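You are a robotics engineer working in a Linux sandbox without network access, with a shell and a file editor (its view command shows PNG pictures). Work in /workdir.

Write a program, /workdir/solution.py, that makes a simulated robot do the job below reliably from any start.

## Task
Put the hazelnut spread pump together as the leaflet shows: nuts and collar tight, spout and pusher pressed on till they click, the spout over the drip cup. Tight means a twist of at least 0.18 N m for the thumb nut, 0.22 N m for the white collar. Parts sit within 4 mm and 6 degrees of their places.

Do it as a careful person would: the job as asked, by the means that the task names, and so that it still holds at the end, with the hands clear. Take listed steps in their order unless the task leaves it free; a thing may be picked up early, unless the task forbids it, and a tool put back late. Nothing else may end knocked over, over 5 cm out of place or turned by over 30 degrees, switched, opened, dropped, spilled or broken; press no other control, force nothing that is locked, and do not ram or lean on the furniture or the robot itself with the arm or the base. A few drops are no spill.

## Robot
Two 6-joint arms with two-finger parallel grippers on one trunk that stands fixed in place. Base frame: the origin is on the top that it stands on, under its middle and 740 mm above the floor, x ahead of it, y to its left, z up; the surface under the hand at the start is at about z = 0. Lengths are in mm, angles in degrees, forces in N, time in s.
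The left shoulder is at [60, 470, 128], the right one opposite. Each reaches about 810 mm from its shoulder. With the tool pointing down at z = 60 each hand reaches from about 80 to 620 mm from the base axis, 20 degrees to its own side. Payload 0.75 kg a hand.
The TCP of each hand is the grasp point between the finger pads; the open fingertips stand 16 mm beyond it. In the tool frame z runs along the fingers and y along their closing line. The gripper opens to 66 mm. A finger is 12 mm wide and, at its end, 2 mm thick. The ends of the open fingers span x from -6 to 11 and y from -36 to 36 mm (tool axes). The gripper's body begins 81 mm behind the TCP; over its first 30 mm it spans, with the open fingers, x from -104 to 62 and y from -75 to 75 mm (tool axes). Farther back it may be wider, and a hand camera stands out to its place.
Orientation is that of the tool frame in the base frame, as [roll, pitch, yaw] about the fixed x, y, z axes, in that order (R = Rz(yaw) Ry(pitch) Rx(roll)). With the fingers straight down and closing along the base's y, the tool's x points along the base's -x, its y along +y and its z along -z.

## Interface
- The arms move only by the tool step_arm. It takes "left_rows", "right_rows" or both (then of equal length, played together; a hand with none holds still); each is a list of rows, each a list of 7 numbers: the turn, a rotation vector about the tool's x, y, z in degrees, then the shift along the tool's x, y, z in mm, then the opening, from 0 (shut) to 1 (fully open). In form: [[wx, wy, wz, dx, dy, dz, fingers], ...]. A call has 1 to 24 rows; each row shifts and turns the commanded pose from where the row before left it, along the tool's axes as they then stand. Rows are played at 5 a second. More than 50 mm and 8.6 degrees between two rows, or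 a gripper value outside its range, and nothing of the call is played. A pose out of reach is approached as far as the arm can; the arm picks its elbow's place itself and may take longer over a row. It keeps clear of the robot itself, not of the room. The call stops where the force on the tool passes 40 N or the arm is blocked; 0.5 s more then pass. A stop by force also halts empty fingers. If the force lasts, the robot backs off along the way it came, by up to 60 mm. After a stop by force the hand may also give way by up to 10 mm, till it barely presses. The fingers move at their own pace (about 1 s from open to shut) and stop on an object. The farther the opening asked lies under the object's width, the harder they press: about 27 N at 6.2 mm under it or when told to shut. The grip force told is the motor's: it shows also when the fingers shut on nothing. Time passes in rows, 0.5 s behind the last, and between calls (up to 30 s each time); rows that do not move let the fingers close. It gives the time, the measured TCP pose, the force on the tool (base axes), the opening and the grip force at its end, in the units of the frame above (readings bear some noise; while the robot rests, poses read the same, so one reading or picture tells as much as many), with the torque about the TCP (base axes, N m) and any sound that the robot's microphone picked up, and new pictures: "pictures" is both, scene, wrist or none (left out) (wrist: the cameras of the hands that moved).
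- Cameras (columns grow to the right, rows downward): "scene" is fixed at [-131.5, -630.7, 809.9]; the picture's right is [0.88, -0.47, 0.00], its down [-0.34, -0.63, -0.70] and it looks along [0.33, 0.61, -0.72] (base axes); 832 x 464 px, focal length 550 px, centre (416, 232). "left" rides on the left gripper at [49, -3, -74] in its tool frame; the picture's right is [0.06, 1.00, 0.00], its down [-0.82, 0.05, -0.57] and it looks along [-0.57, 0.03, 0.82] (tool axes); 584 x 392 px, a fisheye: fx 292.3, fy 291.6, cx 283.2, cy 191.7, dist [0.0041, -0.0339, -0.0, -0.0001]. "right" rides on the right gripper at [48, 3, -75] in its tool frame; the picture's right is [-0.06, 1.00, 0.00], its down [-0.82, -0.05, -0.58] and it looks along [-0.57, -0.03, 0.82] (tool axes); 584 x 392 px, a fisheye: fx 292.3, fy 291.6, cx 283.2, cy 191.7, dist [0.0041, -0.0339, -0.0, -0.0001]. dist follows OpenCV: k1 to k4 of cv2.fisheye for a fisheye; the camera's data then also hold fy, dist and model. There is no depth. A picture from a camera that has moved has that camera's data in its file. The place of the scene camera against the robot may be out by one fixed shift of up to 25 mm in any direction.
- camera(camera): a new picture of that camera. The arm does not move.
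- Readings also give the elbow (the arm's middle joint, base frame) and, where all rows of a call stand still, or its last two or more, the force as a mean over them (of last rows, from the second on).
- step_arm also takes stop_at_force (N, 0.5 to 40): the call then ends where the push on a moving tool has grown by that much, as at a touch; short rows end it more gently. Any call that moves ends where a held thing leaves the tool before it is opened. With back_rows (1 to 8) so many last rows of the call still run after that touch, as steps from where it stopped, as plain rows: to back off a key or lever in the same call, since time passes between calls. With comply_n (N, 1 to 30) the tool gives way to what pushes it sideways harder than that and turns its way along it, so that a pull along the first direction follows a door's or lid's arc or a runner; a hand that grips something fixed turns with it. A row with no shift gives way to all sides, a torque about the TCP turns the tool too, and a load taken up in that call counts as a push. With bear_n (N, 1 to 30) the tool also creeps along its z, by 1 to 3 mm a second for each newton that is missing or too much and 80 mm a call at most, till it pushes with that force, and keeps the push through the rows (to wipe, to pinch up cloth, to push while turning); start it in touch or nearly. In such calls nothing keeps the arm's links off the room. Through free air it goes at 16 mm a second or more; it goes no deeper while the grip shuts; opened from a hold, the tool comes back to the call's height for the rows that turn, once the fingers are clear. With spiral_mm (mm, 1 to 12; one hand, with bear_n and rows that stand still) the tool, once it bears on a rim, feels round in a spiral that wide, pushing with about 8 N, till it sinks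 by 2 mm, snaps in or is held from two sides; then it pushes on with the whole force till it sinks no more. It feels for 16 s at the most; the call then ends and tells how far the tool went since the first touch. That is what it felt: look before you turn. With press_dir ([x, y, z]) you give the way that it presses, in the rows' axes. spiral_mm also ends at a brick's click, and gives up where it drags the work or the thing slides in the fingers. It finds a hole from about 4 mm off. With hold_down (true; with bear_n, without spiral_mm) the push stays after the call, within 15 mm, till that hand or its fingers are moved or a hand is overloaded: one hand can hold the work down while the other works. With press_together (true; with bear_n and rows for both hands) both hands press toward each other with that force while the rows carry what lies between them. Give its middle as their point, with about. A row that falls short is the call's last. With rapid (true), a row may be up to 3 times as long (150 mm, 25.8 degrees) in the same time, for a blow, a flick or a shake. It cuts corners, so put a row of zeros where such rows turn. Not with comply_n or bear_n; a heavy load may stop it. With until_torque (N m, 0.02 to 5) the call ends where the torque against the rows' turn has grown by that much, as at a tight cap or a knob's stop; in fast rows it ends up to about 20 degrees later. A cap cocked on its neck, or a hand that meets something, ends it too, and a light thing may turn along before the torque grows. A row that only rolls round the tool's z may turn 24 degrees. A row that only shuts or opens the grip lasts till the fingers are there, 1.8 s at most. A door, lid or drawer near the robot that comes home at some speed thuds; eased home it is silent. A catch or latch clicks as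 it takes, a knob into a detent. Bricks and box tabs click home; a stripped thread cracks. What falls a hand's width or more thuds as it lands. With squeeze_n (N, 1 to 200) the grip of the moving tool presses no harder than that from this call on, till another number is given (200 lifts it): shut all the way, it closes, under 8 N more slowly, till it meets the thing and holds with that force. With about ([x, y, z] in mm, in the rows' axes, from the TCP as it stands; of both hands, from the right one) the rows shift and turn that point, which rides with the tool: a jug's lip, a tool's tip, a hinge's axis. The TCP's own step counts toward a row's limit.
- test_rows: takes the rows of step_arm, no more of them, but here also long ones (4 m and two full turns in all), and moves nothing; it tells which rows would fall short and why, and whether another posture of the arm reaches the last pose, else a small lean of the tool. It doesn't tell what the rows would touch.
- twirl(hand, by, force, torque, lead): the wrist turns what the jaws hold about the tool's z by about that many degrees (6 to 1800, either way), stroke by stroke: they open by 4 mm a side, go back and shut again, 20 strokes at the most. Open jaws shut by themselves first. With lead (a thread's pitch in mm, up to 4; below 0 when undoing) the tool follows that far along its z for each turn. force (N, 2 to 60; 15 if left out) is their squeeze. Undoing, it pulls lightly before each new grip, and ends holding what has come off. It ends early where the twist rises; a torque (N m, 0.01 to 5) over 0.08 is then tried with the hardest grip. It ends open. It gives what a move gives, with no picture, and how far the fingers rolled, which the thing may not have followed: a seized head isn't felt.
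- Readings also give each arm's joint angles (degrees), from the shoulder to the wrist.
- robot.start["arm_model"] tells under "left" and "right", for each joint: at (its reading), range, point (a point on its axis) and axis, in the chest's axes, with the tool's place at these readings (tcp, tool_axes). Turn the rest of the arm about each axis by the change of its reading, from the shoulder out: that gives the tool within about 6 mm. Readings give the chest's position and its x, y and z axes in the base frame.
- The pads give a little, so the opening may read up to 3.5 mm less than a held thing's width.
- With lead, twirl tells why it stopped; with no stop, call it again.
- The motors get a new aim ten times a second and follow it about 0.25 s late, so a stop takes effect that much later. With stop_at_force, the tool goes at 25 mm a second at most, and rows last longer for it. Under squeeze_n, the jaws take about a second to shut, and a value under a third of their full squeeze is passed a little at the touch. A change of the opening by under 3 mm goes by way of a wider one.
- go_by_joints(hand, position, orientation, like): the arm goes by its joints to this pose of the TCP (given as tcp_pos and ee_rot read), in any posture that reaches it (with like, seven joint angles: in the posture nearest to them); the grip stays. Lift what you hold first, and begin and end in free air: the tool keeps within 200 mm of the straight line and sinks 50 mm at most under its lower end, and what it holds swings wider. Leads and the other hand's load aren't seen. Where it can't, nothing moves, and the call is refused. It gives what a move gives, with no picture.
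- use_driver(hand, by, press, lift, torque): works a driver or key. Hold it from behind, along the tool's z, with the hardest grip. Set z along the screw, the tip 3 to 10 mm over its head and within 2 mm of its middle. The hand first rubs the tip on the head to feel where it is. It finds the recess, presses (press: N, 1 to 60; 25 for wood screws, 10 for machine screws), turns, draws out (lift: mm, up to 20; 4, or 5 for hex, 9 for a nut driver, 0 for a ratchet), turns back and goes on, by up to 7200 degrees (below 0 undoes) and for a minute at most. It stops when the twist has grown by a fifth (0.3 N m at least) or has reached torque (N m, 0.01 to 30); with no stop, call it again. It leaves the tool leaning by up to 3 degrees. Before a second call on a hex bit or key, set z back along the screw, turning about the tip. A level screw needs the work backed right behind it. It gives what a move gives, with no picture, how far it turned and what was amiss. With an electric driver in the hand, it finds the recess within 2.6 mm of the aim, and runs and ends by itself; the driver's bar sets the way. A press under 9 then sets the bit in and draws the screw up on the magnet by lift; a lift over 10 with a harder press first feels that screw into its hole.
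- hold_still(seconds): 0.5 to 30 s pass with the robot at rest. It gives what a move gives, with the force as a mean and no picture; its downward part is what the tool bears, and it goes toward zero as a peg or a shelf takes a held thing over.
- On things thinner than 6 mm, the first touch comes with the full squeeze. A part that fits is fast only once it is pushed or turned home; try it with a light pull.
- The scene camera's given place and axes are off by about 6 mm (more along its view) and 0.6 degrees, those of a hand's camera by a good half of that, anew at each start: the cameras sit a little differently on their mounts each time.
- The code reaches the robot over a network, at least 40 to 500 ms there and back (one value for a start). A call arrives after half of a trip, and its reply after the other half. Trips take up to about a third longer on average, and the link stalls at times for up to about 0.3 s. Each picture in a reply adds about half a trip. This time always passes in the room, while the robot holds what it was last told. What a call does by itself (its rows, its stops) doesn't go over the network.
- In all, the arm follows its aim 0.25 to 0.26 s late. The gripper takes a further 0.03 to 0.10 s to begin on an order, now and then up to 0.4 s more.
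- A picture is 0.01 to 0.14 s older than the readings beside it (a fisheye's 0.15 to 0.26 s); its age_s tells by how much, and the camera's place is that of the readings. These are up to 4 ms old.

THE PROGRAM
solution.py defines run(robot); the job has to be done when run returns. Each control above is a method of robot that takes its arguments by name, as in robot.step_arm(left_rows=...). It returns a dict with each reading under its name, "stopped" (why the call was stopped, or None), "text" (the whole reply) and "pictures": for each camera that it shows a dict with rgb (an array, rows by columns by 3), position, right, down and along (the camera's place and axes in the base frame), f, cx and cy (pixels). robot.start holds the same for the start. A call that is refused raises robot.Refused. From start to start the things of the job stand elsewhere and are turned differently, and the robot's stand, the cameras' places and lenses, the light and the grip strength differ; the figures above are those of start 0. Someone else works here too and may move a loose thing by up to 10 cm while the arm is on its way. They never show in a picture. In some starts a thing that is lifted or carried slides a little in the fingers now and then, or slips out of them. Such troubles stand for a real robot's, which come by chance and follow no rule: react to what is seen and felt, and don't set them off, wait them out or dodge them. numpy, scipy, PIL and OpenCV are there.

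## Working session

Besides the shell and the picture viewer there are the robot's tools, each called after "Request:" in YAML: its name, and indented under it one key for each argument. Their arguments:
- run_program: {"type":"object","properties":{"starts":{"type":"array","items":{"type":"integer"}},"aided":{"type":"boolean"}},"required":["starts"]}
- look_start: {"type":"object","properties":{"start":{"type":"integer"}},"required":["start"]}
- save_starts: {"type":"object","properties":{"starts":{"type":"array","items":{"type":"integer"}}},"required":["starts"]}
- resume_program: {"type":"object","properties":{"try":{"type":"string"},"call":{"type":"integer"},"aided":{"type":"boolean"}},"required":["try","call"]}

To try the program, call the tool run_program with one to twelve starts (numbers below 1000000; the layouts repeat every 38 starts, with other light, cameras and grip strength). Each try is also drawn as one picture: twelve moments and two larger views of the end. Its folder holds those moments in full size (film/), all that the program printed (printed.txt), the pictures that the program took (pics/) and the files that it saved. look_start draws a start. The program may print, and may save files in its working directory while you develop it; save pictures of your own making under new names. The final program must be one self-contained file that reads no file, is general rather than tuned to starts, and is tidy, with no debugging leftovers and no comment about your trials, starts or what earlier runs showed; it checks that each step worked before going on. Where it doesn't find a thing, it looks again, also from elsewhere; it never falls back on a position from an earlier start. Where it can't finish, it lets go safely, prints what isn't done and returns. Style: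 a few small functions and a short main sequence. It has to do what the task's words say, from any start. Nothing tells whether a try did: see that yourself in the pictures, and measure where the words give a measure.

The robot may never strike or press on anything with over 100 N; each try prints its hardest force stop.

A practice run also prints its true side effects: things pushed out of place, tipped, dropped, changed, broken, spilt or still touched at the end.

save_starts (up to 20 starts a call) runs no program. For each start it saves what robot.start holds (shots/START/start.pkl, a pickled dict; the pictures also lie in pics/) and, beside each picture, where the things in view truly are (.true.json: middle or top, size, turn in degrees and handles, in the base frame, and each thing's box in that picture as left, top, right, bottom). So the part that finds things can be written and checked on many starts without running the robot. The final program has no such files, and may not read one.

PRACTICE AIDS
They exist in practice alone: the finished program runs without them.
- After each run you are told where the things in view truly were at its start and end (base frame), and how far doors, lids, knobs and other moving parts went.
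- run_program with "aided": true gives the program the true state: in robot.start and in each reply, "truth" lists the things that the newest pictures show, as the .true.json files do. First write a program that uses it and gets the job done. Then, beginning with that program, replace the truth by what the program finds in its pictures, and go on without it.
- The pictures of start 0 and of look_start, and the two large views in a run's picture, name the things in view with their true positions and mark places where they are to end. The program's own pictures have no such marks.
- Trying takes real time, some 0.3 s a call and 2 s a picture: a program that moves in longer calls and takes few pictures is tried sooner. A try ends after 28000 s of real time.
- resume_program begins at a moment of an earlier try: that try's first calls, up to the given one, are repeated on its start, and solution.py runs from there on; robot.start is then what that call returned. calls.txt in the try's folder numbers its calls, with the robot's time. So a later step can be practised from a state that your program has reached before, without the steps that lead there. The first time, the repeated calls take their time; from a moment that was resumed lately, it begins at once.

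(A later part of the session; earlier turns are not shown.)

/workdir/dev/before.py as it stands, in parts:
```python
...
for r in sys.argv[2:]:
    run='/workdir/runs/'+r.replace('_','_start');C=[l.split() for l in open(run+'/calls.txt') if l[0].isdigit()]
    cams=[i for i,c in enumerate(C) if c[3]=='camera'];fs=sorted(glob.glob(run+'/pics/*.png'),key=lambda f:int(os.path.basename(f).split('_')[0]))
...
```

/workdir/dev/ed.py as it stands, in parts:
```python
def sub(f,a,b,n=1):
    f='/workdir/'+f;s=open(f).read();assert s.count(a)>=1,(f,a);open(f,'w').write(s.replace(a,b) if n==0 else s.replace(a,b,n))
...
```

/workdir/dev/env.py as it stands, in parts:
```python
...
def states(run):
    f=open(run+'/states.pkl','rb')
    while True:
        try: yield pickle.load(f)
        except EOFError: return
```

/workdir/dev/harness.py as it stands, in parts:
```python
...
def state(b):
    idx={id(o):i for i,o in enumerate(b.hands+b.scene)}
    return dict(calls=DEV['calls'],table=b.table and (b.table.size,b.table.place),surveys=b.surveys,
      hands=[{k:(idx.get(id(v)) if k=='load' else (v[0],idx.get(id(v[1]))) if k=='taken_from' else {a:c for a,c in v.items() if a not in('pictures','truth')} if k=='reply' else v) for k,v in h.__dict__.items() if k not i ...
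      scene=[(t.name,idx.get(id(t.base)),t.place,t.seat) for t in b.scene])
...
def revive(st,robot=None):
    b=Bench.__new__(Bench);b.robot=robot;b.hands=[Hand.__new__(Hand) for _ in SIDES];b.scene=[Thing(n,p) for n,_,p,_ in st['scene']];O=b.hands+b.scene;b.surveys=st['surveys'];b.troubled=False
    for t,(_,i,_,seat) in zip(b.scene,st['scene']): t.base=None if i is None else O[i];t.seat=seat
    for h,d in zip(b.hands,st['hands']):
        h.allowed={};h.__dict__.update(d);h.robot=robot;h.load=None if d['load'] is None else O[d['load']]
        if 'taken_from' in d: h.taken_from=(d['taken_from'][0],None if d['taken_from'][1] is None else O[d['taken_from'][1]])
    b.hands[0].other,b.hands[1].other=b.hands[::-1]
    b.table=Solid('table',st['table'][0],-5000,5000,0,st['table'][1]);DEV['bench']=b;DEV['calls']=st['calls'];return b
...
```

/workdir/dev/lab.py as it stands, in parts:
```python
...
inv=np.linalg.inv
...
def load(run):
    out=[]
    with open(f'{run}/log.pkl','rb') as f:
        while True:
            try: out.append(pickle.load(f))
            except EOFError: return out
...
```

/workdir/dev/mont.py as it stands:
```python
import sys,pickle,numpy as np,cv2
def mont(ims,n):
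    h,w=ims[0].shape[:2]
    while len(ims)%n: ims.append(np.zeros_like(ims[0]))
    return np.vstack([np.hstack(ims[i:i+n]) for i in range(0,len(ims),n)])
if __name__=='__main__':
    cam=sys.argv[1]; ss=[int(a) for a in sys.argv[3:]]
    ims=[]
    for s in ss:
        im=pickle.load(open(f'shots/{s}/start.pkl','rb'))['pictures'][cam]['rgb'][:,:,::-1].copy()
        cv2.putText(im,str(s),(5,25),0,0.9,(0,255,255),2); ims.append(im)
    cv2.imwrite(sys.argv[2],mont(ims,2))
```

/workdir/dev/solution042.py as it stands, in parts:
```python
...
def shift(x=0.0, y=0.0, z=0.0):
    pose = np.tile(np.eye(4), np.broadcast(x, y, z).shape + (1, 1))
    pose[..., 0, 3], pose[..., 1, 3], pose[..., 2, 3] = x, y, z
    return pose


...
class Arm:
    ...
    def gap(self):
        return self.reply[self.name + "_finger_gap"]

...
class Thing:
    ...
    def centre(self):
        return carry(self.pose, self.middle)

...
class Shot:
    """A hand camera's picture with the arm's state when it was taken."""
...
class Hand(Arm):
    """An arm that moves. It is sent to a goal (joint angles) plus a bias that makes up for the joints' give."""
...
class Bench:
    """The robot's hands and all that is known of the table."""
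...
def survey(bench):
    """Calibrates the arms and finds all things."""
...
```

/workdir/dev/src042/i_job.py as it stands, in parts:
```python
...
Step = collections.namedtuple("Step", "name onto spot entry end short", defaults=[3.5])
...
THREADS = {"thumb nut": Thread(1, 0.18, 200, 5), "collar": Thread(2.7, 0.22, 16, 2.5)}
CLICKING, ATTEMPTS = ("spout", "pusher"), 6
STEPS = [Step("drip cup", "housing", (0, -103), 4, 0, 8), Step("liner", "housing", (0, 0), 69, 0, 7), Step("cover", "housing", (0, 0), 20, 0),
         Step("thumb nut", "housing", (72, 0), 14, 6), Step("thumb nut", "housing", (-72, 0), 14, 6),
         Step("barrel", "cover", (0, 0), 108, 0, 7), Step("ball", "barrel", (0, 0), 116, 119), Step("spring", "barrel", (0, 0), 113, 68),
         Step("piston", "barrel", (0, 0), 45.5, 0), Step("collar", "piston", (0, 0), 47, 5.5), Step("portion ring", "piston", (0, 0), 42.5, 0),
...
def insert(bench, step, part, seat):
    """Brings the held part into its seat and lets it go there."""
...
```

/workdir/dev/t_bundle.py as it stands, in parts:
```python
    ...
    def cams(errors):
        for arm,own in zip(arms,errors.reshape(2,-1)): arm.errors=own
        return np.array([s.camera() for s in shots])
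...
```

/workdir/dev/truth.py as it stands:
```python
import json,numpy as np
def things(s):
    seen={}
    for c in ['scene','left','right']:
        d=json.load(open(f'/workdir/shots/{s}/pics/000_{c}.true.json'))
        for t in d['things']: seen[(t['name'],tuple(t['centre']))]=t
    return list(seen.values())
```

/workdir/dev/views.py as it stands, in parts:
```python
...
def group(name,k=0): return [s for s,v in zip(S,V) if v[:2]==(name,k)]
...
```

View /tmp/a.png

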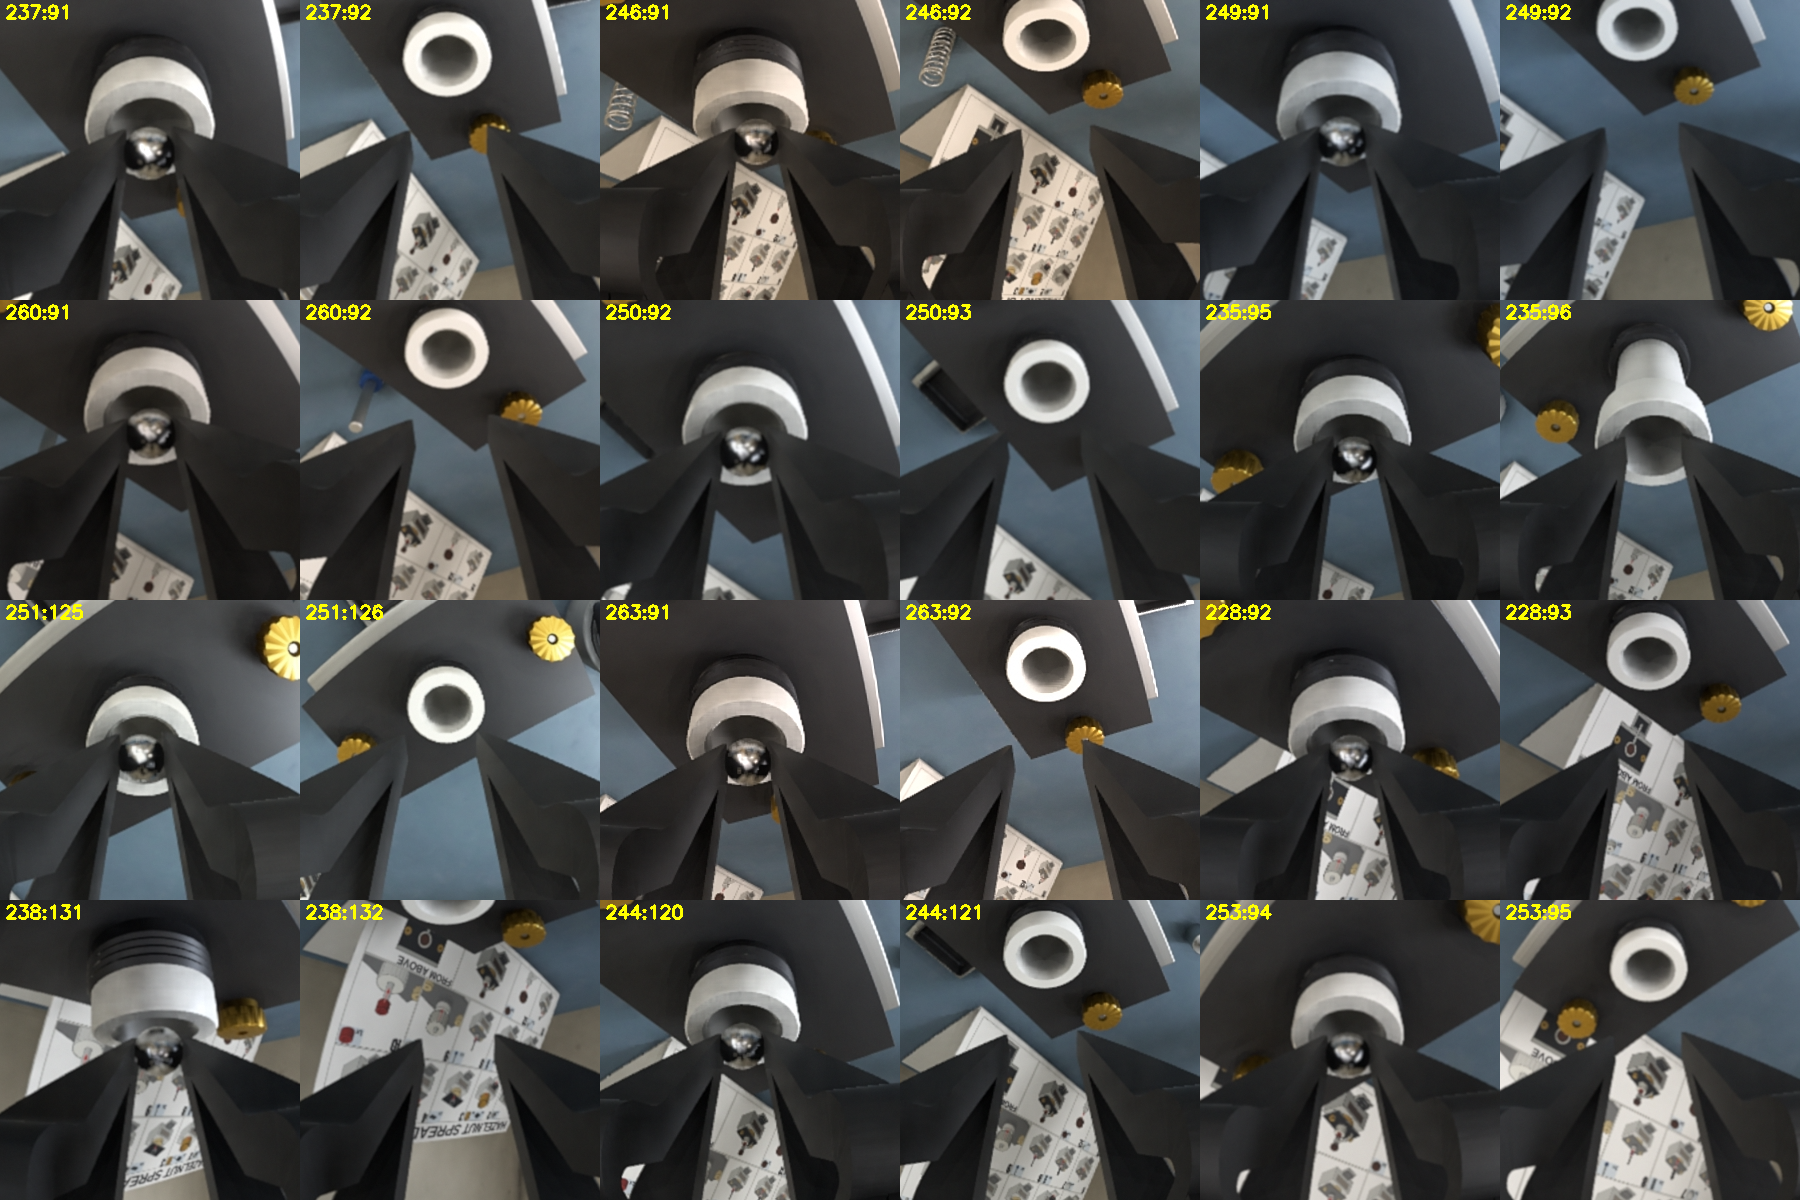

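```bash
cd /workdir/dev; python3 - <<'E'
import glob,cv2,os,re
from mont import mont
run='/workdir/runs/042_start235';fs=sorted(glob.glob(run+'/pics/*.png'),key=lambda f:int(os.path.basename(f).split('_')[0]));fs=[f for f in fs if not f.endswith('scene.png')]
ims=[]
for i in range(92,104):
    im=cv2.imread(fs[i])[0:300,135:435].copy();cv2.putText(im,f'{i}',(5,18),0,.6,(0,255,255),2);ims.append(im)
cv2.imwrite('/tmp/a.png',mont(ims,6))
for f in sorted(glob.glob('/workdir/runs/03[2-8]*/log.txt')):
    L=open(f).read().split('\n')
    for i,l in enumerate(L):
        if '== ball' in l:
            j=next((k for k in range(i+1,len(L)) if '] == ' in L[k]),len(L));seg=L[i:j]
            loads=[x for x in seg if '  load ' in x];pumps=[x for x in seg if '  pump ' in x]
            if len(loads)>2: print(f[14:-8],re.search(r'lean (\S+)',l).group(1),loads[-1].split('|')[-1],re.findall(r'barr:\S+',pumps[-1]),re.search(r'\] (\S+) (kept|SLIP)',loads[-1]).group(1))
E
```

```text
035_start155 0.0  mine [ -0.1   1.8 152.6] t0.2 true [ -0.7   2.  152. ] t1 y160 [144.0, 160.0] ['barr:0.63'] 14.4
035_start156 16.0  mine [  0.2   0.7 153.4] t0.5 true [  1.   1. 153.] t7 y48 [144.0, 162.0] ['barr:0.65'] 14.3
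035_start158 16.0  mine [  0.7  -1.  152. ] t0.2 true [ -0.5   0.3 150. ] t1 y30 [142.0, 158.0] ['barr:0.62'] 14.4
035_start161 16.0  mine [  1.    0.1 152.4] t0.5 true [ -0.7   1.  151. ] t1 y41 [142.0, 159.0] ['barr:0.63'] 14.4
035_start162 48.0  mine [ -0.5  -0.  152.1] t0.1 true [  0.9   0.  152. ] t1 y-90 [143.0, 160.0] ['barr:0.61'] 14.2
035_start171 0.0  mine [  1.2   0.2 153.5] t0.5 true [  1.1   0.3 153. ] t1 y150 [144.0, 161.0] ['barr:0.64'] 14.4
035_start177 16.0  mine [  0.2  -1.2 152.9] t0.3 true [  0.7  -1.  152. ] t1 y-20 [144.0, 160.0] ['barr:0.63'] 14.1
035_start179 32.0  mine [  0.2  -0.2 153.3] t0.3 true [ -2.   0. 151.] t1 y30 [143.0, 160.0] ['barr:0.60'] 14.1
035_start181 48.0  mine [  0.   -2.2 149.2] t0.4 true [ -1.6  -0.2 148. ] t3 y130 [140.0, 156.0] ['barr:0.01'] 14.3
035_start186 16.0  mine [ -0.6   0.8 151.6] t0.3 true [ -2.   2. 149.] t1 y10 [141.0, 157.0] ['barr:0.15'] 14.2
035_start188 0.0  mine [  0.2   1.5 152.6] t0.5 true [  1.    1.6 152. ] t3 y150 [143.0, 160.0] ['barr:0.66'] 14.3
035_start189 8.0  mine [ -0.3  -0.8 153. ] t0.6 true [  0.4  -0.8 153. ] t0 y100 [145.0, 161.0] ['barr:0.66'] 14.6
036_start166 16.0  mine [  0.3   0.4 153. ] t0.2 true [ -0.7   1.2 151. ] t0 y40 [143.0, 159.0] ['barr:0.64'] 14.1
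036_start167 40.0  mine [  0.9  -0.8 154. ] t0.4 true [  0.6  -0.  153. ] t0 y41 [145.0, 161.0] ['barr:0.60'] 14.2
036_start168 24.0  mine [  0.7  -0.6 153. ] t0.7 true [  2.4  -2.  152. ] t1 y-170 [144.0, 160.0] ['barr:0.63'] 14.4
036_start169 0.0  mine [ -0.3  -0.4 153.2] t0.7 true [ -1.   0. 151.] t1 y30 [143.0, 159.0] ['barr:0.64'] 13.9
036_start170 32.0  mine [ -0.9  -0.8 154.1] t0.7 true [ -1.9  -0.1 152. ] t1 y30 [144.0, 160.0] ['barr:0.60'] 14.1
036_start172 8.0  mine [  0.5  -0.3 152.3] t0.4 true [ -0.6  -0.  152. ] t1 y30 [143.0, 160.0] ['barr:0.66'] 14.2
036_start173 24.0  mine [  0.2  -1.6 153.5] t0.6 true [ -0.6  -0.7 151. ] t1 y30 [143.0, 159.0] ['barr:0.60'] 14.3
036_start174 8.0  mine [ -1.   1. 153.] t0.2 true [ -2.6  -0.  152. ] t0 y-130 [144.0, 160.0] ['barr:0.61'] 14.2
036_start175 0.0  mine [  0.3  -1.  151.9] t0.3 true [ -0.    0.1 151. ] t0 y-49 [142.0, 159.0] ['barr:0.64'] 14.2
036_start176 32.0  mine [  2.7  -1.  155. ] t0.3 true [  1.   0. 153.] t1 y50 [145.0, 161.0] ['barr:0.64'] 14.3
036_start178 16.0  mine [  0.8   0.3 154.3] t0.6 true [  0.5   0.7 154. ] t11 y42 [144.0, 164.0] ['barr:0.66'] 13.9
036_start180 16.0  mine [  0.  -1. 154.] t0.7 true [ -1.7  -2.  152. ] t22 y119 [141.0, 163.0] ['barr:0.63'] 14.4
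```

View /tmp/a.png

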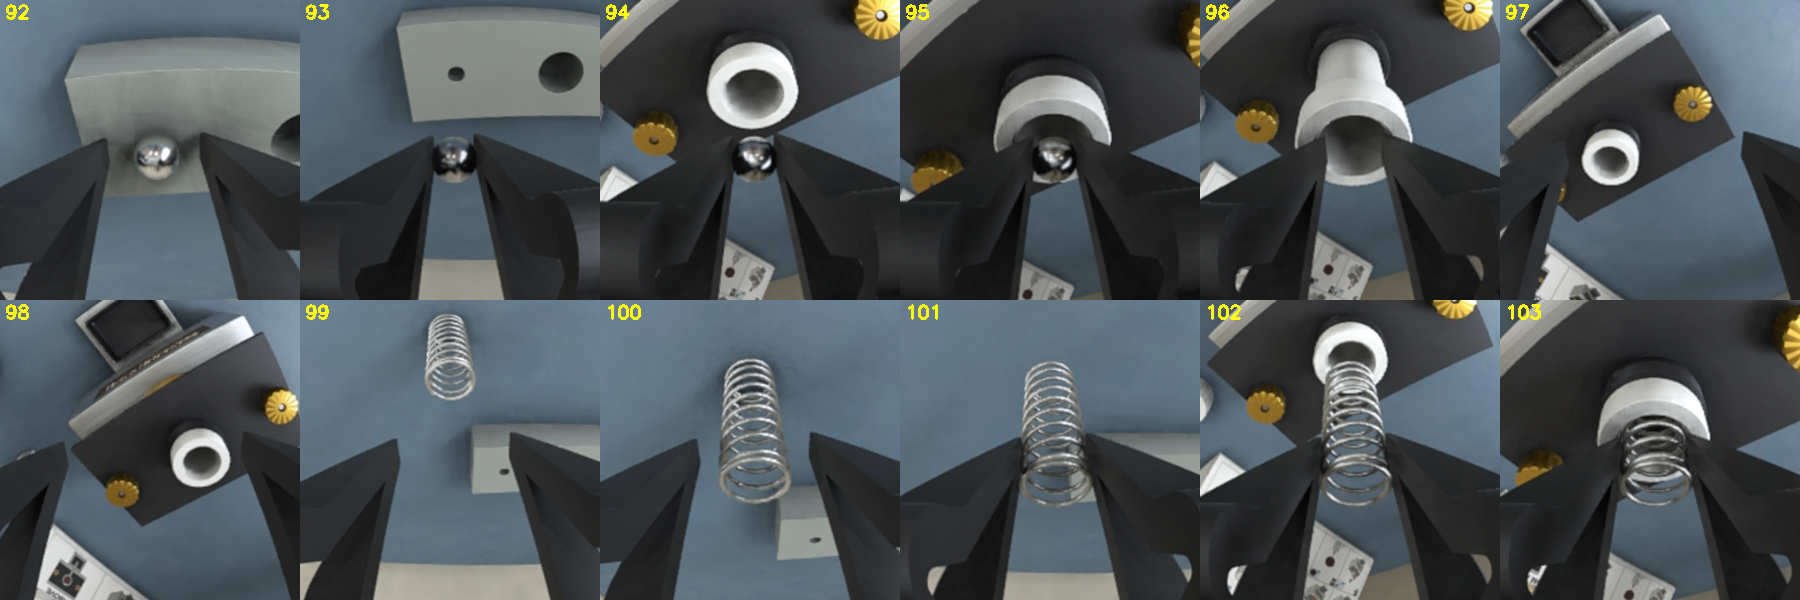

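```bash
cd /workdir/dev; cat > t_audit.py <<'E'
import glob,pickle,sys,numpy as np,re
for f in sorted(glob.glob('/workdir/runs/03[2-8]*/states.pkl')):
    if '034' in f: continue
    S=[];fh=open(f,'rb')
    try:
        while 1: S.append(pickle.load(fh))
    except Exception: pass
    log=open(f[:-10]+'log.txt').read();marks=[(int(m.group(1)),m.group(2)) for m in re.finditer(r'\[(\d+) \d+\] (?:== |strokes)([a-z ]+)',log)]
    last={};lastn={}
    for s in S:
        step=([n for c,n in marks if c<s['calls']] or ['-'])[-1].strip();T=s['truth'];seen=set()
        for t in T:
            name=t['name']
            if name=='thumb nut': continue
            c=np.array(t['centre'],float)
            key=name.split()[-1]
            if name in last and np.abs(c-last[name]).max()>2.5 and key not in step and key not in lastn[name] and not(key=='collar' and step in('left','right')):
                print(f[14:-11],s['n'],s['tag'].strip(),'step',lastn[name],'->',step,'|',name,c-last[name],'z',c[2])
            last[name]=c;lastn[name]=step
E
python3 t_audit.py | awk '{print}' | cut -c1-150 | head -150
```

```text
033_start114 86 pump step pusher -> pusher | steel spout [-1. -3. -1.] z 193.0
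033_start95 83 pump step pusher -> pusher | pump cover [0. 3. 2.] z 121.0
033_start95 83 pump step pusher -> pusher | white barrel [-1. -7.  4.] z 88.0
033_start95 83 pump step pusher -> pusher | return spring [ -2. -12.   5.] z 69.0
033_start95 83 pump step pusher -> pusher | blue piston [ 1. 10.  1.] z 146.0
033_start95 83 pump step pusher -> pusher | red portion ring [ 2. 14.  0.] z 157.0
033_start95 83 pump step pusher -> pusher | white collar [1. 8. 1.] z 136.0
033_start95 83 pump step pusher -> pusher | steel spout [  3.  22. -16.] z 179.0
035_start161 80 load step spring -> spring | valve ball [ 2. -4.  0.] z 37.0
035_start161 81 pump step spring -> spring | valve ball [-3.  5.  0.] z 37.0
035_start177 88 pump step spring -> spring | valve ball [-6.  5.  0.] z 37.0
035_start181 80 pump step ball -> ball | white barrel [-2. -1. 70.] z 154.0
035_start181 81 on table step ball -> ferry spring right | white barrel [  2.   1. -70.] z 84.0
035_start181 93 pump step spring -> spring | valve ball [-4. -4.  0.] z 37.0
035_start186 78 pump step ball -> ball | white barrel [-1. -1. 53.] z 137.0
035_start186 79 pump step ball -> spring | white barrel [  0.   1. -53.] z 84.0
036_start169 74 on table step barrel -> ferry barrel | steel spout [ 3. -3.  0.] z 18.0
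036_start169 117 on table step piston -> ferry piston | brown pusher [3. 3. 0.] z 11.0
036_start173 112 pump step spring -> spring | valve ball [-1. -3.  0.] z 37.0
036_start174 89 load step spring -> spring | valve ball [-3. -2.  0.] z 37.0
036_start174 90 pump step spring -> spring | valve ball [2. 3. 0.] z 37.0
036_start175 160 on table step spout -> spout | pump leaflet [4. 1. 0.] z 133.0
036_start175 179 pump step pusher -> pusher | steel spout [3. 0. 0.] z 194.0
036_start178 59 pump step barrel -> barrel | valve ball [4. 1. 1.] z 36.0
036_start178 59 pump step barrel -> barrel | blue piston [-7.  0.  0.] z 46.0
036_start180 62 load step ferry barrel -> ferry barrel | white collar [-6.  0.  0.] z 14.0
036_start180 78 load step ball -> ball | draining block [0. 4. 0.] z 14.0
037_start0 3 load step - -> - | drip cup [-3.  0. 59.] z 68.0
037_start11 3 load step - -> - | drip cup [-2.  3. 55.] z 64.0
037_start168 2 on table step - -> - | drip cup [-8. 60.  0.] z 9.0
037_start173 3 load step - -> - | drip cup [ 9.  4. 50.] z 59.0
037_start2 3 load step - -> - | drip cup [-4. -1. 59.] z 68.0
037_start5 3 load step - -> - | drip cup [-1.  0. 58.] z 67.0
038_start0 3 load step - -> - | drip cup [-2.  0. 59.] z 68.0
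038_start0 4 load step - -> - | drip cup [  5.   4. -12.] z 56.0
038_start0 5 on table step - -> - | drip cup [ -4.  -2. -47.] z 9.0
038_start0 7 load step - -> - | drip cup [-1.  2. 61.] z 70.0
038_start0 8 load step - -> - | drip cup [  8.  -1. -17.] z 53.0
038_start0 9 on table step - -> - | drip cup [ -6.  -1. -44.] z 9.0
038_start0 11 load step - -> - | drip cup [ 0.  1. 57.] z 66.0
038_start0 12 load step - -> - | drip cup [  4.   5. -12.] z 54.0
038_start0 13 on table step - -> - | drip cup [ -3.  -4. -45.] z 9.0
038_start0 15 load step - -> - | drip cup [-3.  0. 62.] z 71.0
038_start0 16 load step - -> - | drip cup [  6.  -1. -17.] z 54.0
038_start0 17 on table step - -> - | drip cup [ -1.   1. -45.] z 9.0
038_start0 19 load step - -> - | drip cup [-2.  1. 59.] z 68.0
038_start0 20 load step - -> - | drip cup [  5.  -1. -20.] z 48.0
038_start0 21 on table step - -> - | drip cup [  0.   2. -39.] z 9.0
038_start0 24 load step - -> - | drip cup [-1.  1. 59.] z 68.0
038_start0 25 load step - -> - | drip cup [ 7. -1. -8.] z 60.0
038_start0 26 on table step - -> - | drip cup [ -2.   1. -51.] z 9.0
038_start0 28 load step - -> - | drip cup [-2.  0. 59.] z 68.0
038_start0 29 load step - -> - | drip cup [  7.   1. -11.] z 57.0
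038_start0 30 on table step - -> - | drip cup [ -3.   0. -48.] z 9.0
038_start0 32 load step - -> - | drip cup [ 0.  2. 61.] z 70.0
038_start0 33 load step - -> - | drip cup [  5.   0. -10.] z 60.0
038_start11 3 load step - -> - | drip cup [-3.  1. 54.] z 63.0
038_start11 4 load step - -> - | drip cup [6. 0. 1.] z 64.0
038_start11 5 on table step - -> - | drip cup [ -4.  -1. -55.] z 9.0
038_start11 7 load step - -> - | drip cup [-2.  2. 55.] z 64.0
038_start11 8 load step - -> - | drip cup [ 5.  0. -2.] z 62.0
038_start11 9 on table step - -> - | drip cup [ -2.   0. -53.] z 9.0
038_start11 13 load step - -> - | drip cup [-2.  1. 56.] z 65.0
038_start11 14 load step - -> - | drip cup [ 4. -2.  0.] z 65.0
038_start11 15 on table step - -> - | drip cup [  1.   0. -56.] z 9.0
038_start11 17 load step - -> - | drip cup [-2.  4. 56.] z 65.0
038_start11 18 load step - -> - | drip cup [ 6. -3.  0.] z 65.0
038_start11 19 on table step - -> - | drip cup [ -3.  -2. -56.] z 9.0
038_start11 22 load step - -> - | drip cup [-1.  1. 55.] z 64.0
038_start11 23 load step - -> - | drip cup [ 5. -2.  4.] z 68.0
038_start11 24 on table step - -> - | drip cup [ -2.   0. -59.] z 9.0
038_start11 26 load step - -> - | drip cup [-3.  2. 54.] z 63.0
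038_start11 27 load step - -> - | drip cup [ 7. -1.  1.] z 64.0
038_start11 28 on table step - -> - | drip cup [ -2.  -3. -55.] z 9.0
038_start11 30 load step - -> - | drip cup [-2.  0. 54.] z 63.0
038_start11 31 load step - -> - | drip cup [5. 0. 4.] z 67.0
038_start173 3 load step - -> - | drip cup [ 9.  6. 50.] z 59.0
038_start173 4 load step - -> - | drip cup [  3.   2. -16.] z 43.0
038_start173 5 on table step - -> - | drip cup [ -1.  -6. -34.] z 9.0
038_start173 8 load step - -> - | drip cup [ 2.  2. 54.] z 63.0
038_start173 9 load step - -> - | drip cup [  4.   1. -18.] z 45.0
038_start173 10 on table step - -> - | drip cup [ -2.   0. -36.] z 9.0
038_start173 13 load step - -> - | drip cup [-2.  1. 56.] z 65.0
038_start173 14 load step - -> - | drip cup [  5.   3. -15.] z 50.0
038_start173 15 on table step - -> - | drip cup [ -3.  -3. -41.] z 9.0
038_start173 17 load step - -> - | drip cup [ 1.  1. 57.] z 66.0
038_start173 18 load step - -> - | drip cup [  5.   0. -20.] z 46.0
038_start173 19 on table step - -> - | drip cup [ -5.  -2. -37.] z 9.0
038_start173 21 load step - -> - | drip cup [ 0.  1. 56.] z 65.0
038_start173 22 load step - -> - | drip cup [  7.   1. -16.] z 49.0
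038_start173 23 on table step - -> - | drip cup [ -6.  -2. -40.] z 9.0
038_start173 25 load step - -> - | drip cup [-1.  1. 57.] z 66.0
038_start173 26 load step - -> - | drip cup [  7.   0. -17.] z 49.0
038_start173 27 on table step - -> - | drip cup [ -5.  -5. -40.] z 9.0
038_start2 2 on table step - -> - | drip cup [-43. -82.   0.] z 9.0
038_start5 3 load step - -> - | drip cup [-3.  0. 57.] z 66.0
038_start5 4 load step - -> - | drip cup [  6.   2. -11.] z 55.0
038_start5 5 on table step - -> - | drip cup [ -3.  -1. -46.] z 9.0
038_start5 7 load step - -> - | drip cup [-2.  1. 57.] z 66.0
038_start5 8 load step - -> - | drip cup [  6.   4. -11.] z 55.0
038_start5 9 on table step - -> - | drip cup [ -3.  -2. -46.] z 9.0
038_start5 12 load step - -> - | drip cup [-2.  0. 58.] z 67.0
038_start5 13 load step - -> - | drip cup [  4.   4. -12.] z 55.0
038_start5 14 on table step - -> - | drip cup [ -2.  -2. -46.] z 9.0
038_start5 16 load step - -> - | drip cup [ 0.  0. 57.] z 66.0
038_start5 17 load step - -> - | drip cup [  4.   3. -11.] z 55.0
038_start5 18 on table step - -> - | drip cup [ -5.  -1. -46.] z 9.0
038_start5 21 load step - -> - | drip cup [ 2. -1. 57.] z 66.0
038_start5 22 load step - -> - | drip cup [ 2.  0. -9.] z 57.0
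038_start5 23 on table step - -> - | drip cup [ -2.  -1. -48.] z 9.0
038_start5 25 load step - -> - | drip cup [-1.  0. 56.] z 65.0
038_start5 26 load step - -> - | drip cup [ 5.  2. -5.] z 60.0
038_start5 27 on table step - -> - | drip cup [ -3.   0. -51.] z 9.0
038_start5 30 load step - -> - | drip cup [-1.  2. 60.] z 69.0
038_start5 31 load step - -> - | drip cup [  7.  -1. -15.] z 54.0
```

```bash
cd /workdir; python3 - <<'E'
import sys;sys.path.insert(0,'dev')
from ed import sub
sub('src/i_job.py','Step("ball", "barrel", (0, 0), 116, 119)','Step("ball", "barrel", (0, 0), 121, 124)')
sub('src/i_job.py','("spout", "pusher"), 6','("spout", "pusher"), 10')
E
cat dev/lab.py dev/common.py | head -120; cat dev/t_lying.py | head -40; cat dev/t_final.py | head -40
```

```text
"""Scratch helpers for probes (not part of the final program)."""
import numpy as np, pickle, cv2, time
from scipy.spatial.transform import Rotation as Rot
SIDE={'left':1,'right':-1}
def rv(v): return cv2.Rodrigues(np.radians(np.asarray(v,float)))[0]
def rx(a): return rv([a,0,0])
def ry(a): return rv([0,a,0])
def rz(a): return rv([0,0,a])
def rotvec(R): return np.degrees(Rot.from_matrix(R).as_rotvec())
def T(R=np.eye(3),p=(0,0,0)):
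    M=np.eye(4);M[:3,:3]=R;M[:3,3]=p;return M
inv=np.linalg.inv
L1,L2,L3,BEND=305.94,300.,199.7,11.31
LIM=np.array([[-175,175],[-104,70],[2,178],[-175,175],[-105,126],[-175,175]],float)
def chain(h,q):
    s=SIDE[h];out=[]
    M=T(rz(-s*q[0]),(60,470*s,128));out.append(M)
    M=M@T(ry(q[1]));out.append(M)
    M=M@T(ry(q[2]),(60,0,300));out.append(M)
    M=M@T(rz(-s*q[3]));out.append(M)
    M=M@T(ry(q[4]),(0,0,L2));out.append(M)
    M=M@T(rz(-s*q[5]));out.append(M)
    out.append(M@T(p=(0,0,L3)))
    return out
def fk(h,q): return chain(h,q)[-1]
def ik(h,M):
    s=SIDE[h];w=M[:3,3]-L3*M[:3,2]-(60,470*s,128)
    r=np.hypot(w[0],w[1]);d=np.linalg.norm(w)
    if d>L1+L2-.01 or d<20: return None
    az=np.degrees(np.arctan2(w[1],w[0]))
    a=np.degrees(np.arctan2(r,w[2])-np.arccos((L1**2+d*d-L2**2)/(2*L1*d)))
    e=180-np.degrees(np.arccos((L1**2+L2**2-d*d)/(2*L1*L2)))
    q1,q2=a-BEND,e+BEND
    W=(rz(az)@ry(q1+q2)).T@M[:3,:3]
    return np.array([-s*az,q1,q2,-s*np.degrees(np.arctan2(W[1,2],W[0,2])),np.degrees(np.arccos(W[2,2])),-s*np.degrees(np.arctan2(W[2,1],-W[2,0]))])
def ok(q): return q is not None and np.all(q>LIM[:,0]+1) and np.all(q<LIM[:,1]-1)
def tool(p,az,tilt,roll=0):
    """fingers lean by tilt toward azimuth az; camera behind."""
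    return T(rz(az)@ry(180-tilt)@rz(roll),p)
def pose(r,h): return T(Rot.from_euler('xyz',r[h+'_ee_rot'],degrees=True).as_matrix(),r[h+'_tcp_pos'])
def joints(r,h): return np.delete(np.array(r[h+'_joint angles']),2)
def campose(p): 
    R=np.array([p['right'],p['down'],p['along']]).T
    u,_,v=np.linalg.svd(R)
    return T(u@v,p['position'])
class Log:
    def __init__(s,robot): s.robot=robot;s.start=robot.start;s.Refused=robot.Refused;s.f=open('log.pkl','wb');pickle.dump(('start',{},robot.start),s.f)
    def __getattr__(s,n):
        def f(**kw):
            r=getattr(s.robot,n)(**kw);pickle.dump((n,kw,r),s.f);s.f.flush();return r
        return f
def load(run):
    out=[]
    with open(f'{run}/log.pkl','rb') as f:
        while True:
            try: out.append(pickle.load(f))
            except EOFError: return out
class Arm:
    def __init__(s,robot,h):
        s.robot=robot;s.h=h;s.r=robot.start;s.M=pose(s.r,h);s.g=1.;s.cam=inv(s.M)@campose(robot.start['pictures'][h]) if h in robot.start['pictures'] else None
    def play(s,Ms,still=2,pictures=None,**kw):
        rows=[]
        for M in Ms:
            D=inv(s.M)@M;rows.append([*map(float,rotvec(D[:3,:3])),*map(float,D[:3,3]),s.g]);s.M=M
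        rows+=[[0,0,0,0,0,0,s.g]]*still
        while rows:
            k=dict(kw)
            if len(rows)<=24 and pictures: k['pictures']=pictures
            s.r=s.robot.step_arm(**{s.h+'_rows':rows[:24]},**k);rows=rows[24:]
            if s.r['stopped']: print('STOP',s.r['stopped']);break
        return s.r
    def line(s,M,step=40,**kw):
        v=rotvec(s.M[:3,:3].T@M[:3,:3]);d=M[:3,3]-s.M[:3,3]
        n=int(max(1,np.ceil(np.linalg.norm(d)/step),np.ceil(np.linalg.norm(v)/8)))
        return s.play([T(s.M[:3,:3]@rv(v*i/n),s.M[:3,3]+d*i/n) for i in range(1,n+1)],**kw)
    def jgo(s,M,**kw):
        q0,q1=ik(s.h,s.M),ik(s.h,M)
        assert ok(q1),(q1,M)
        n=1
        while True:
            Ms=[fk(s.h,q0+(q1-q0)*i/n) for i in range(n+1)]
            if all(np.linalg.norm(a[:3,3]-b[:3,3])<45 and np.linalg.norm(rotvec(a[:3,:3].T@b[:3,:3]))<8.3 for a,b in zip(Ms,Ms[1:])):break
            n+=1
        return s.play(Ms[1:],**kw)
    def hop(s,M,z=230,**kw):
        def up(A):
            B=A.copy();B[2,3]=max(z,A[2,3])
            while not ok(ik(s.h,B)) and np.hypot(*(B[:2,3]-(60,470*SIDE[s.h])))>300: B[:2,3]+=.02*((60,470*SIDE[s.h])-B[:2,3])
            return B
        s.line(up(s.M),still=0);s.jgo(up(M),still=0);return s.line(M,**kw)
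    def azim(s,p): return np.degrees(np.arctan2(p[1]-470*SIDE[s.h],p[0]-60))
    def view(s,p,az,tilt,dist,roll=0):
        M=tool((0,0,0),az,tilt,roll);C=M@s.cam
        M[:3,3]=np.array(p)-dist*C[:3,2]-C[:3,3];return M
NAMES={'pump housing':'housing','yellow liner':'liner','pump cover':'cover','white barrel':'barrel','valve ball':'ball','return spring':'spring','blue piston':'piston','red portion ring':'portion ring','drip cup':'drip cup','thumb nut':'thumb nut','white collar':'collar','steel spout':'spout','brown pusher':'pusher','draining block':'block','pump leaflet':'leaflet'}
def true_pose(t):
    n=NAMES[t['name']];M=shift(*t['centre'][:2],t['foot_top_z'][0])@turn('z',t['yaw'])
    if n=='housing': M=M@shift(y=37)
    if n=='spout': M=M@shift(y=48)
    return M
def draw(shot,things,scene,z=2,crop=None):
    im=cv2.resize(shot.rgb[...,::-1],None,fx=z,fy=z,interpolation=cv2.INTER_CUBIC)
    if things:
        o,p,u,n,w=shot.outline(things,scene)
        for a in np.round((u+.5)*z-.5).astype(int): cv2.circle(im,tuple(map(int,a)),1 if z>1 else 0,(0,255,0),-1)
    if crop is not None:
        c=(shot.pixels(carry(inv(shot.camera()),crop[0]))*z).astype(int);h=crop[1]//2
        im=np.pad(im,((h,h),(h,h),(0,0)));c=np.clip(c,0,np.array(im.shape[1::-1])-2*h);im=im[c[1]:c[1]+2*h,c[0]:c[0]+2*h]
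    return im[::-1,::-1].copy()
exec(open('/workdir/dev/harness.py').read())
def note(*a,**k): pass
class R:
    def test_rows(s,**k): return dict(text='ok')
b=revive(pickle.load(open('/workdir/runs/033_start127/step10.pkl','rb')),R())
for st in STEPS:
    if st.name not in LYING or st.spot[0]<0: continue
    part=b.named(st.name)[0];old=part.base,part.place;res=[]
    for spot in [(300,-250),(450,250),(200,200),(520,-300)]:
        for yaw in (0,70,140,210,280):
            part.put(shift(*spot)@turn('z',yaw)@part.resting(LYING[st.name][0]));f=b.choose_ferry(part,b.housing.pose@shift(*st.spot,230),20)
            res.append(f"{f.cost:.0f}/{np.degrees(np.arcsin(-f.grip[2,0])):.0f}" if f.hand else '-')
    part.base,part.place=old;print(st.name,' '.join(res),flush=True)
from env import *
for run in sorted(glob.glob(f'/workdir/runs/{sys.argv[1]}*')):
    f=open(run+'/states.pkl','rb');T={};H0=None
    while True:
        try: st=pickle.load(f)
        except EOFError: break
        H=[t for t in st['truth'] if 'housing' in t['name']]
        if not H: continue
        Hp=true_pose(H[0]);H0=Hp if H0 is None else H0
        for t in st['truth']:
            n=NAMES.get(t['name']);p=carry(inv(Hp),t['centre'])
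            if n in SEATS and norm(p[:2])<130 and p[2]<230 and (n!='thumb nut' or p[2]>100): T[n+('+-'[int(p[0]<0)] if n=='thumb nut' else '')]=(p,t['tilt'],(t['yaw']-H[0]['yaw']+90)%180-90)
    nom={'drip cup':(0,-102,16),'liner':(0,0,60),'cover':(0,0,119),'thumb nut+':(72,0,121),'thumb nut-':(-72,0,121),'barrel':(0,0,84),'ball':(0,0,37),'spring':(0,0,64),'piston':(0,0,145),'collar':(0,0,135),'portion ring':(0,0,157),'spout':(0,-48,195),'pusher':(0,0,213)}
    out=[]
    for n,(p,tl,y) in T.items():
        d=p-nom[n]
        if norm(d)>2.4 or tl>2.5 and n!='ball' or n in('drip cup','spout') and abs(y)>1.5: out.append(f"{n} {d.round(1)} t{tl} y{y if n in('drip cup','spout') else 0:.0f}")
    print(run[-2:],'moved',as_steps(inv(H0)@Hp)[2:5].round(0),len(T),' | '.join(out))
```

Request:
save_starts:
  starts: [235]

```text
shots/235: start.pkl, pics/000_scene.true.json, pics/000_right.true.json, pics/000_left.true.json
```

```bash
cd /workdir/dev; cat env.py; cat > t_replay.py <<'E'
from env import *
import env,json
from mont import mont
run='/workdir/runs/042_start235'
class R:
    start=pickle.load(open('/workdir/shots/235/start.pkl','rb'));Refused=KeyError
    def test_rows(s,**k): return dict(text='ok')
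b=Bench(R());DEV['bench']=b;M0={h.name:h.sighted.copy() for h in b.hands}
C=[l.split() for l in open(run+'/calls.txt') if l[0].isdigit()];cams=[int(c[0]) for c in C if c[3]=='camera']
fs=[f for f in sorted(glob.glob(run+'/pics/*.png'),key=lambda f:int(os.path.basename(f).split('_')[0])) if not f.endswith('scene.png')][-len(cams):]
def shot(i,gap=66):
    f=fs[i];j=json.load(open(f[:-3]+'json'));j['rgb']=cv2.imread(f)[...,::-1].copy();h=b.hands['right' in f]
    cam=shift(*j['position']);cam[:3,:3]=Rotation.from_matrix(np.array([j[k] for k in('right','down','along')]).T).as_matrix();P=cam@inv(M0[h.name])
    h.reply={h.name+'_tcp_pos':P[:3,3],h.name+'_ee_rot':Rotation.from_matrix(P[:3,:3]).as_euler('xyz',degrees=True),h.name+'_finger_gap':gap}
    return Shot(h,j)
def surv(call): i=cams.index(call);return [shot(k) for k in range(i,i+26)]
if os.path.exists('/tmp/b235.pkl'):
    b=revive(pickle.load(open('/tmp/b235.pkl','rb')),R())
else:
    env.look_over_table=lambda b:surv(cams[0]);Hand.play=lambda *a,**k:0;Hand.fix_aim=lambda s:0
    survey(b);pickle.dump(state(b),open('/tmp/b235.pkl','wb'))
if __name__=='__main__':
    for t in b.scene: print(t.name,t.centre())
E
OMP_NUM_THREADS=1 python3 t_replay.py
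```

```text
import sys,glob,pickle,time,os
sys.path.insert(0,'/workdir/dev')
for f in sorted(glob.glob('/workdir/src/*.py')): exec(compile(open(f).read(),f,'exec'))
from lab import load
from mont import mont
from truth import things as truths
np.set_printoptions(precision=2,suppress=True,linewidth=200)
SURVEYS={s:f'/workdir/runs/014_start{s}' for s in (0,1,6,8,19,27,36)}|{s:f'/workdir/runs/015_start{s}' for s in (2,3,10,29,37)}
def shots_of(run,arms=None):
    L=load(run);arms=arms or [Arm(h,L[0][2]) for h in SIDES];S=[]
    for n,kw,r in L[1:]:
        for a in arms:
            if 'time' in r: a.reply=r
            if a.name in r.get('pictures',{}): S.append(Shot(a,r['pictures'][a.name]));S[-1].truth=r.get('truth')
    return arms,S
exec(open('/workdir/dev/common.py').read())
def note(*a,**k): pass
LOG=[]
def true_scene(s):
    return [Thing(NAMES[t['name']],true_pose(t)) for t in truths(s) if t['name'] in NAMES and NAMES[t['name']] in SHAPES and t['tilt']<5]
def surveyed(s):
    arms,S=shots_of(SURVEYS[s])
    for a,(e,m) in zip(arms,pickle.load(open(SURVEYS[s]+'/cal.pkl','rb'))): a.errors,a.sighted=e,m
    for x in S: x.mask_fingers()
    for a in arms: a.table_tint=table_tint([x for x in S if x.arm is a])
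    return arms,S
_t0=truths
def truths(s):
    if s not in SURVEYS: return _t0(s)
    f=SURVEYS[s]+'/truth.pkl'
    if not os.path.exists(f):
        T={(t['name'],tuple(t['centre'])):t for t in _t0(s)}
        for n,kw,r in load(SURVEYS[s]):
            for t in r.get('truth',[]):
                if not any(k[0]==t['name'] and norm(np.array(k[1])-t['centre'])<5 for k in T): T[(t['name'],tuple(t['centre']))]=t
        pickle.dump(list(T.values()),open(f,'wb'))
    return pickle.load(open(f,'rb'))
def survey_of(name):
    run='/workdir/runs/'+name.replace('_','_start');f=run+'/svy.pkl'
    if not os.path.exists(f): pickle.dump(load(run)[:75],open(f,'wb'))
    L=pickle.load(open(f,'rb'));arms=[Arm(h,L[0][2]) for h in SIDES];S=[];T={}
    for n,kw,r in L[1:]:
        for a in arms:
            if 'time' in r: a.reply=r
            if a.name in r.get('pictures',{}) and len(S)<26:
                S.append(Shot(a,r['pictures'][a.name]))
                for t in r.get('truth',[]): T[(t['name'],tuple(np.round(np.array(t['centre'])/8)))]=t
    st=pickle.load(open(run+'/survey.pkl','rb'))
    for a,d in zip(arms,st['hands']): a.errors,a.sighted,a.table_tint=d['errors'].copy(),d['sighted'],d['table_tint']
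    for x in S: x.mask_fingers()
    return arms,S,[Thing(n,p) for n,b,p,_ in st['scene'] if b is None],Solid('table',st['table'][0],-5000,5000,0,st['table'][1]),list(T.values())
def states(run):
    f=open(run+'/states.pkl','rb')
    while True:
        try: yield pickle.load(f)
        except EOFError: returnTraceback (most recent call last):
  File "/workdir/dev/t_replay.py", line 8, in <module>
    b=Bench(R());DEV['bench']=b;M0={h.name:h.sighted.copy() for h in b.hands}
                 ^^^
NameError: name 'DEV' is not defined
```

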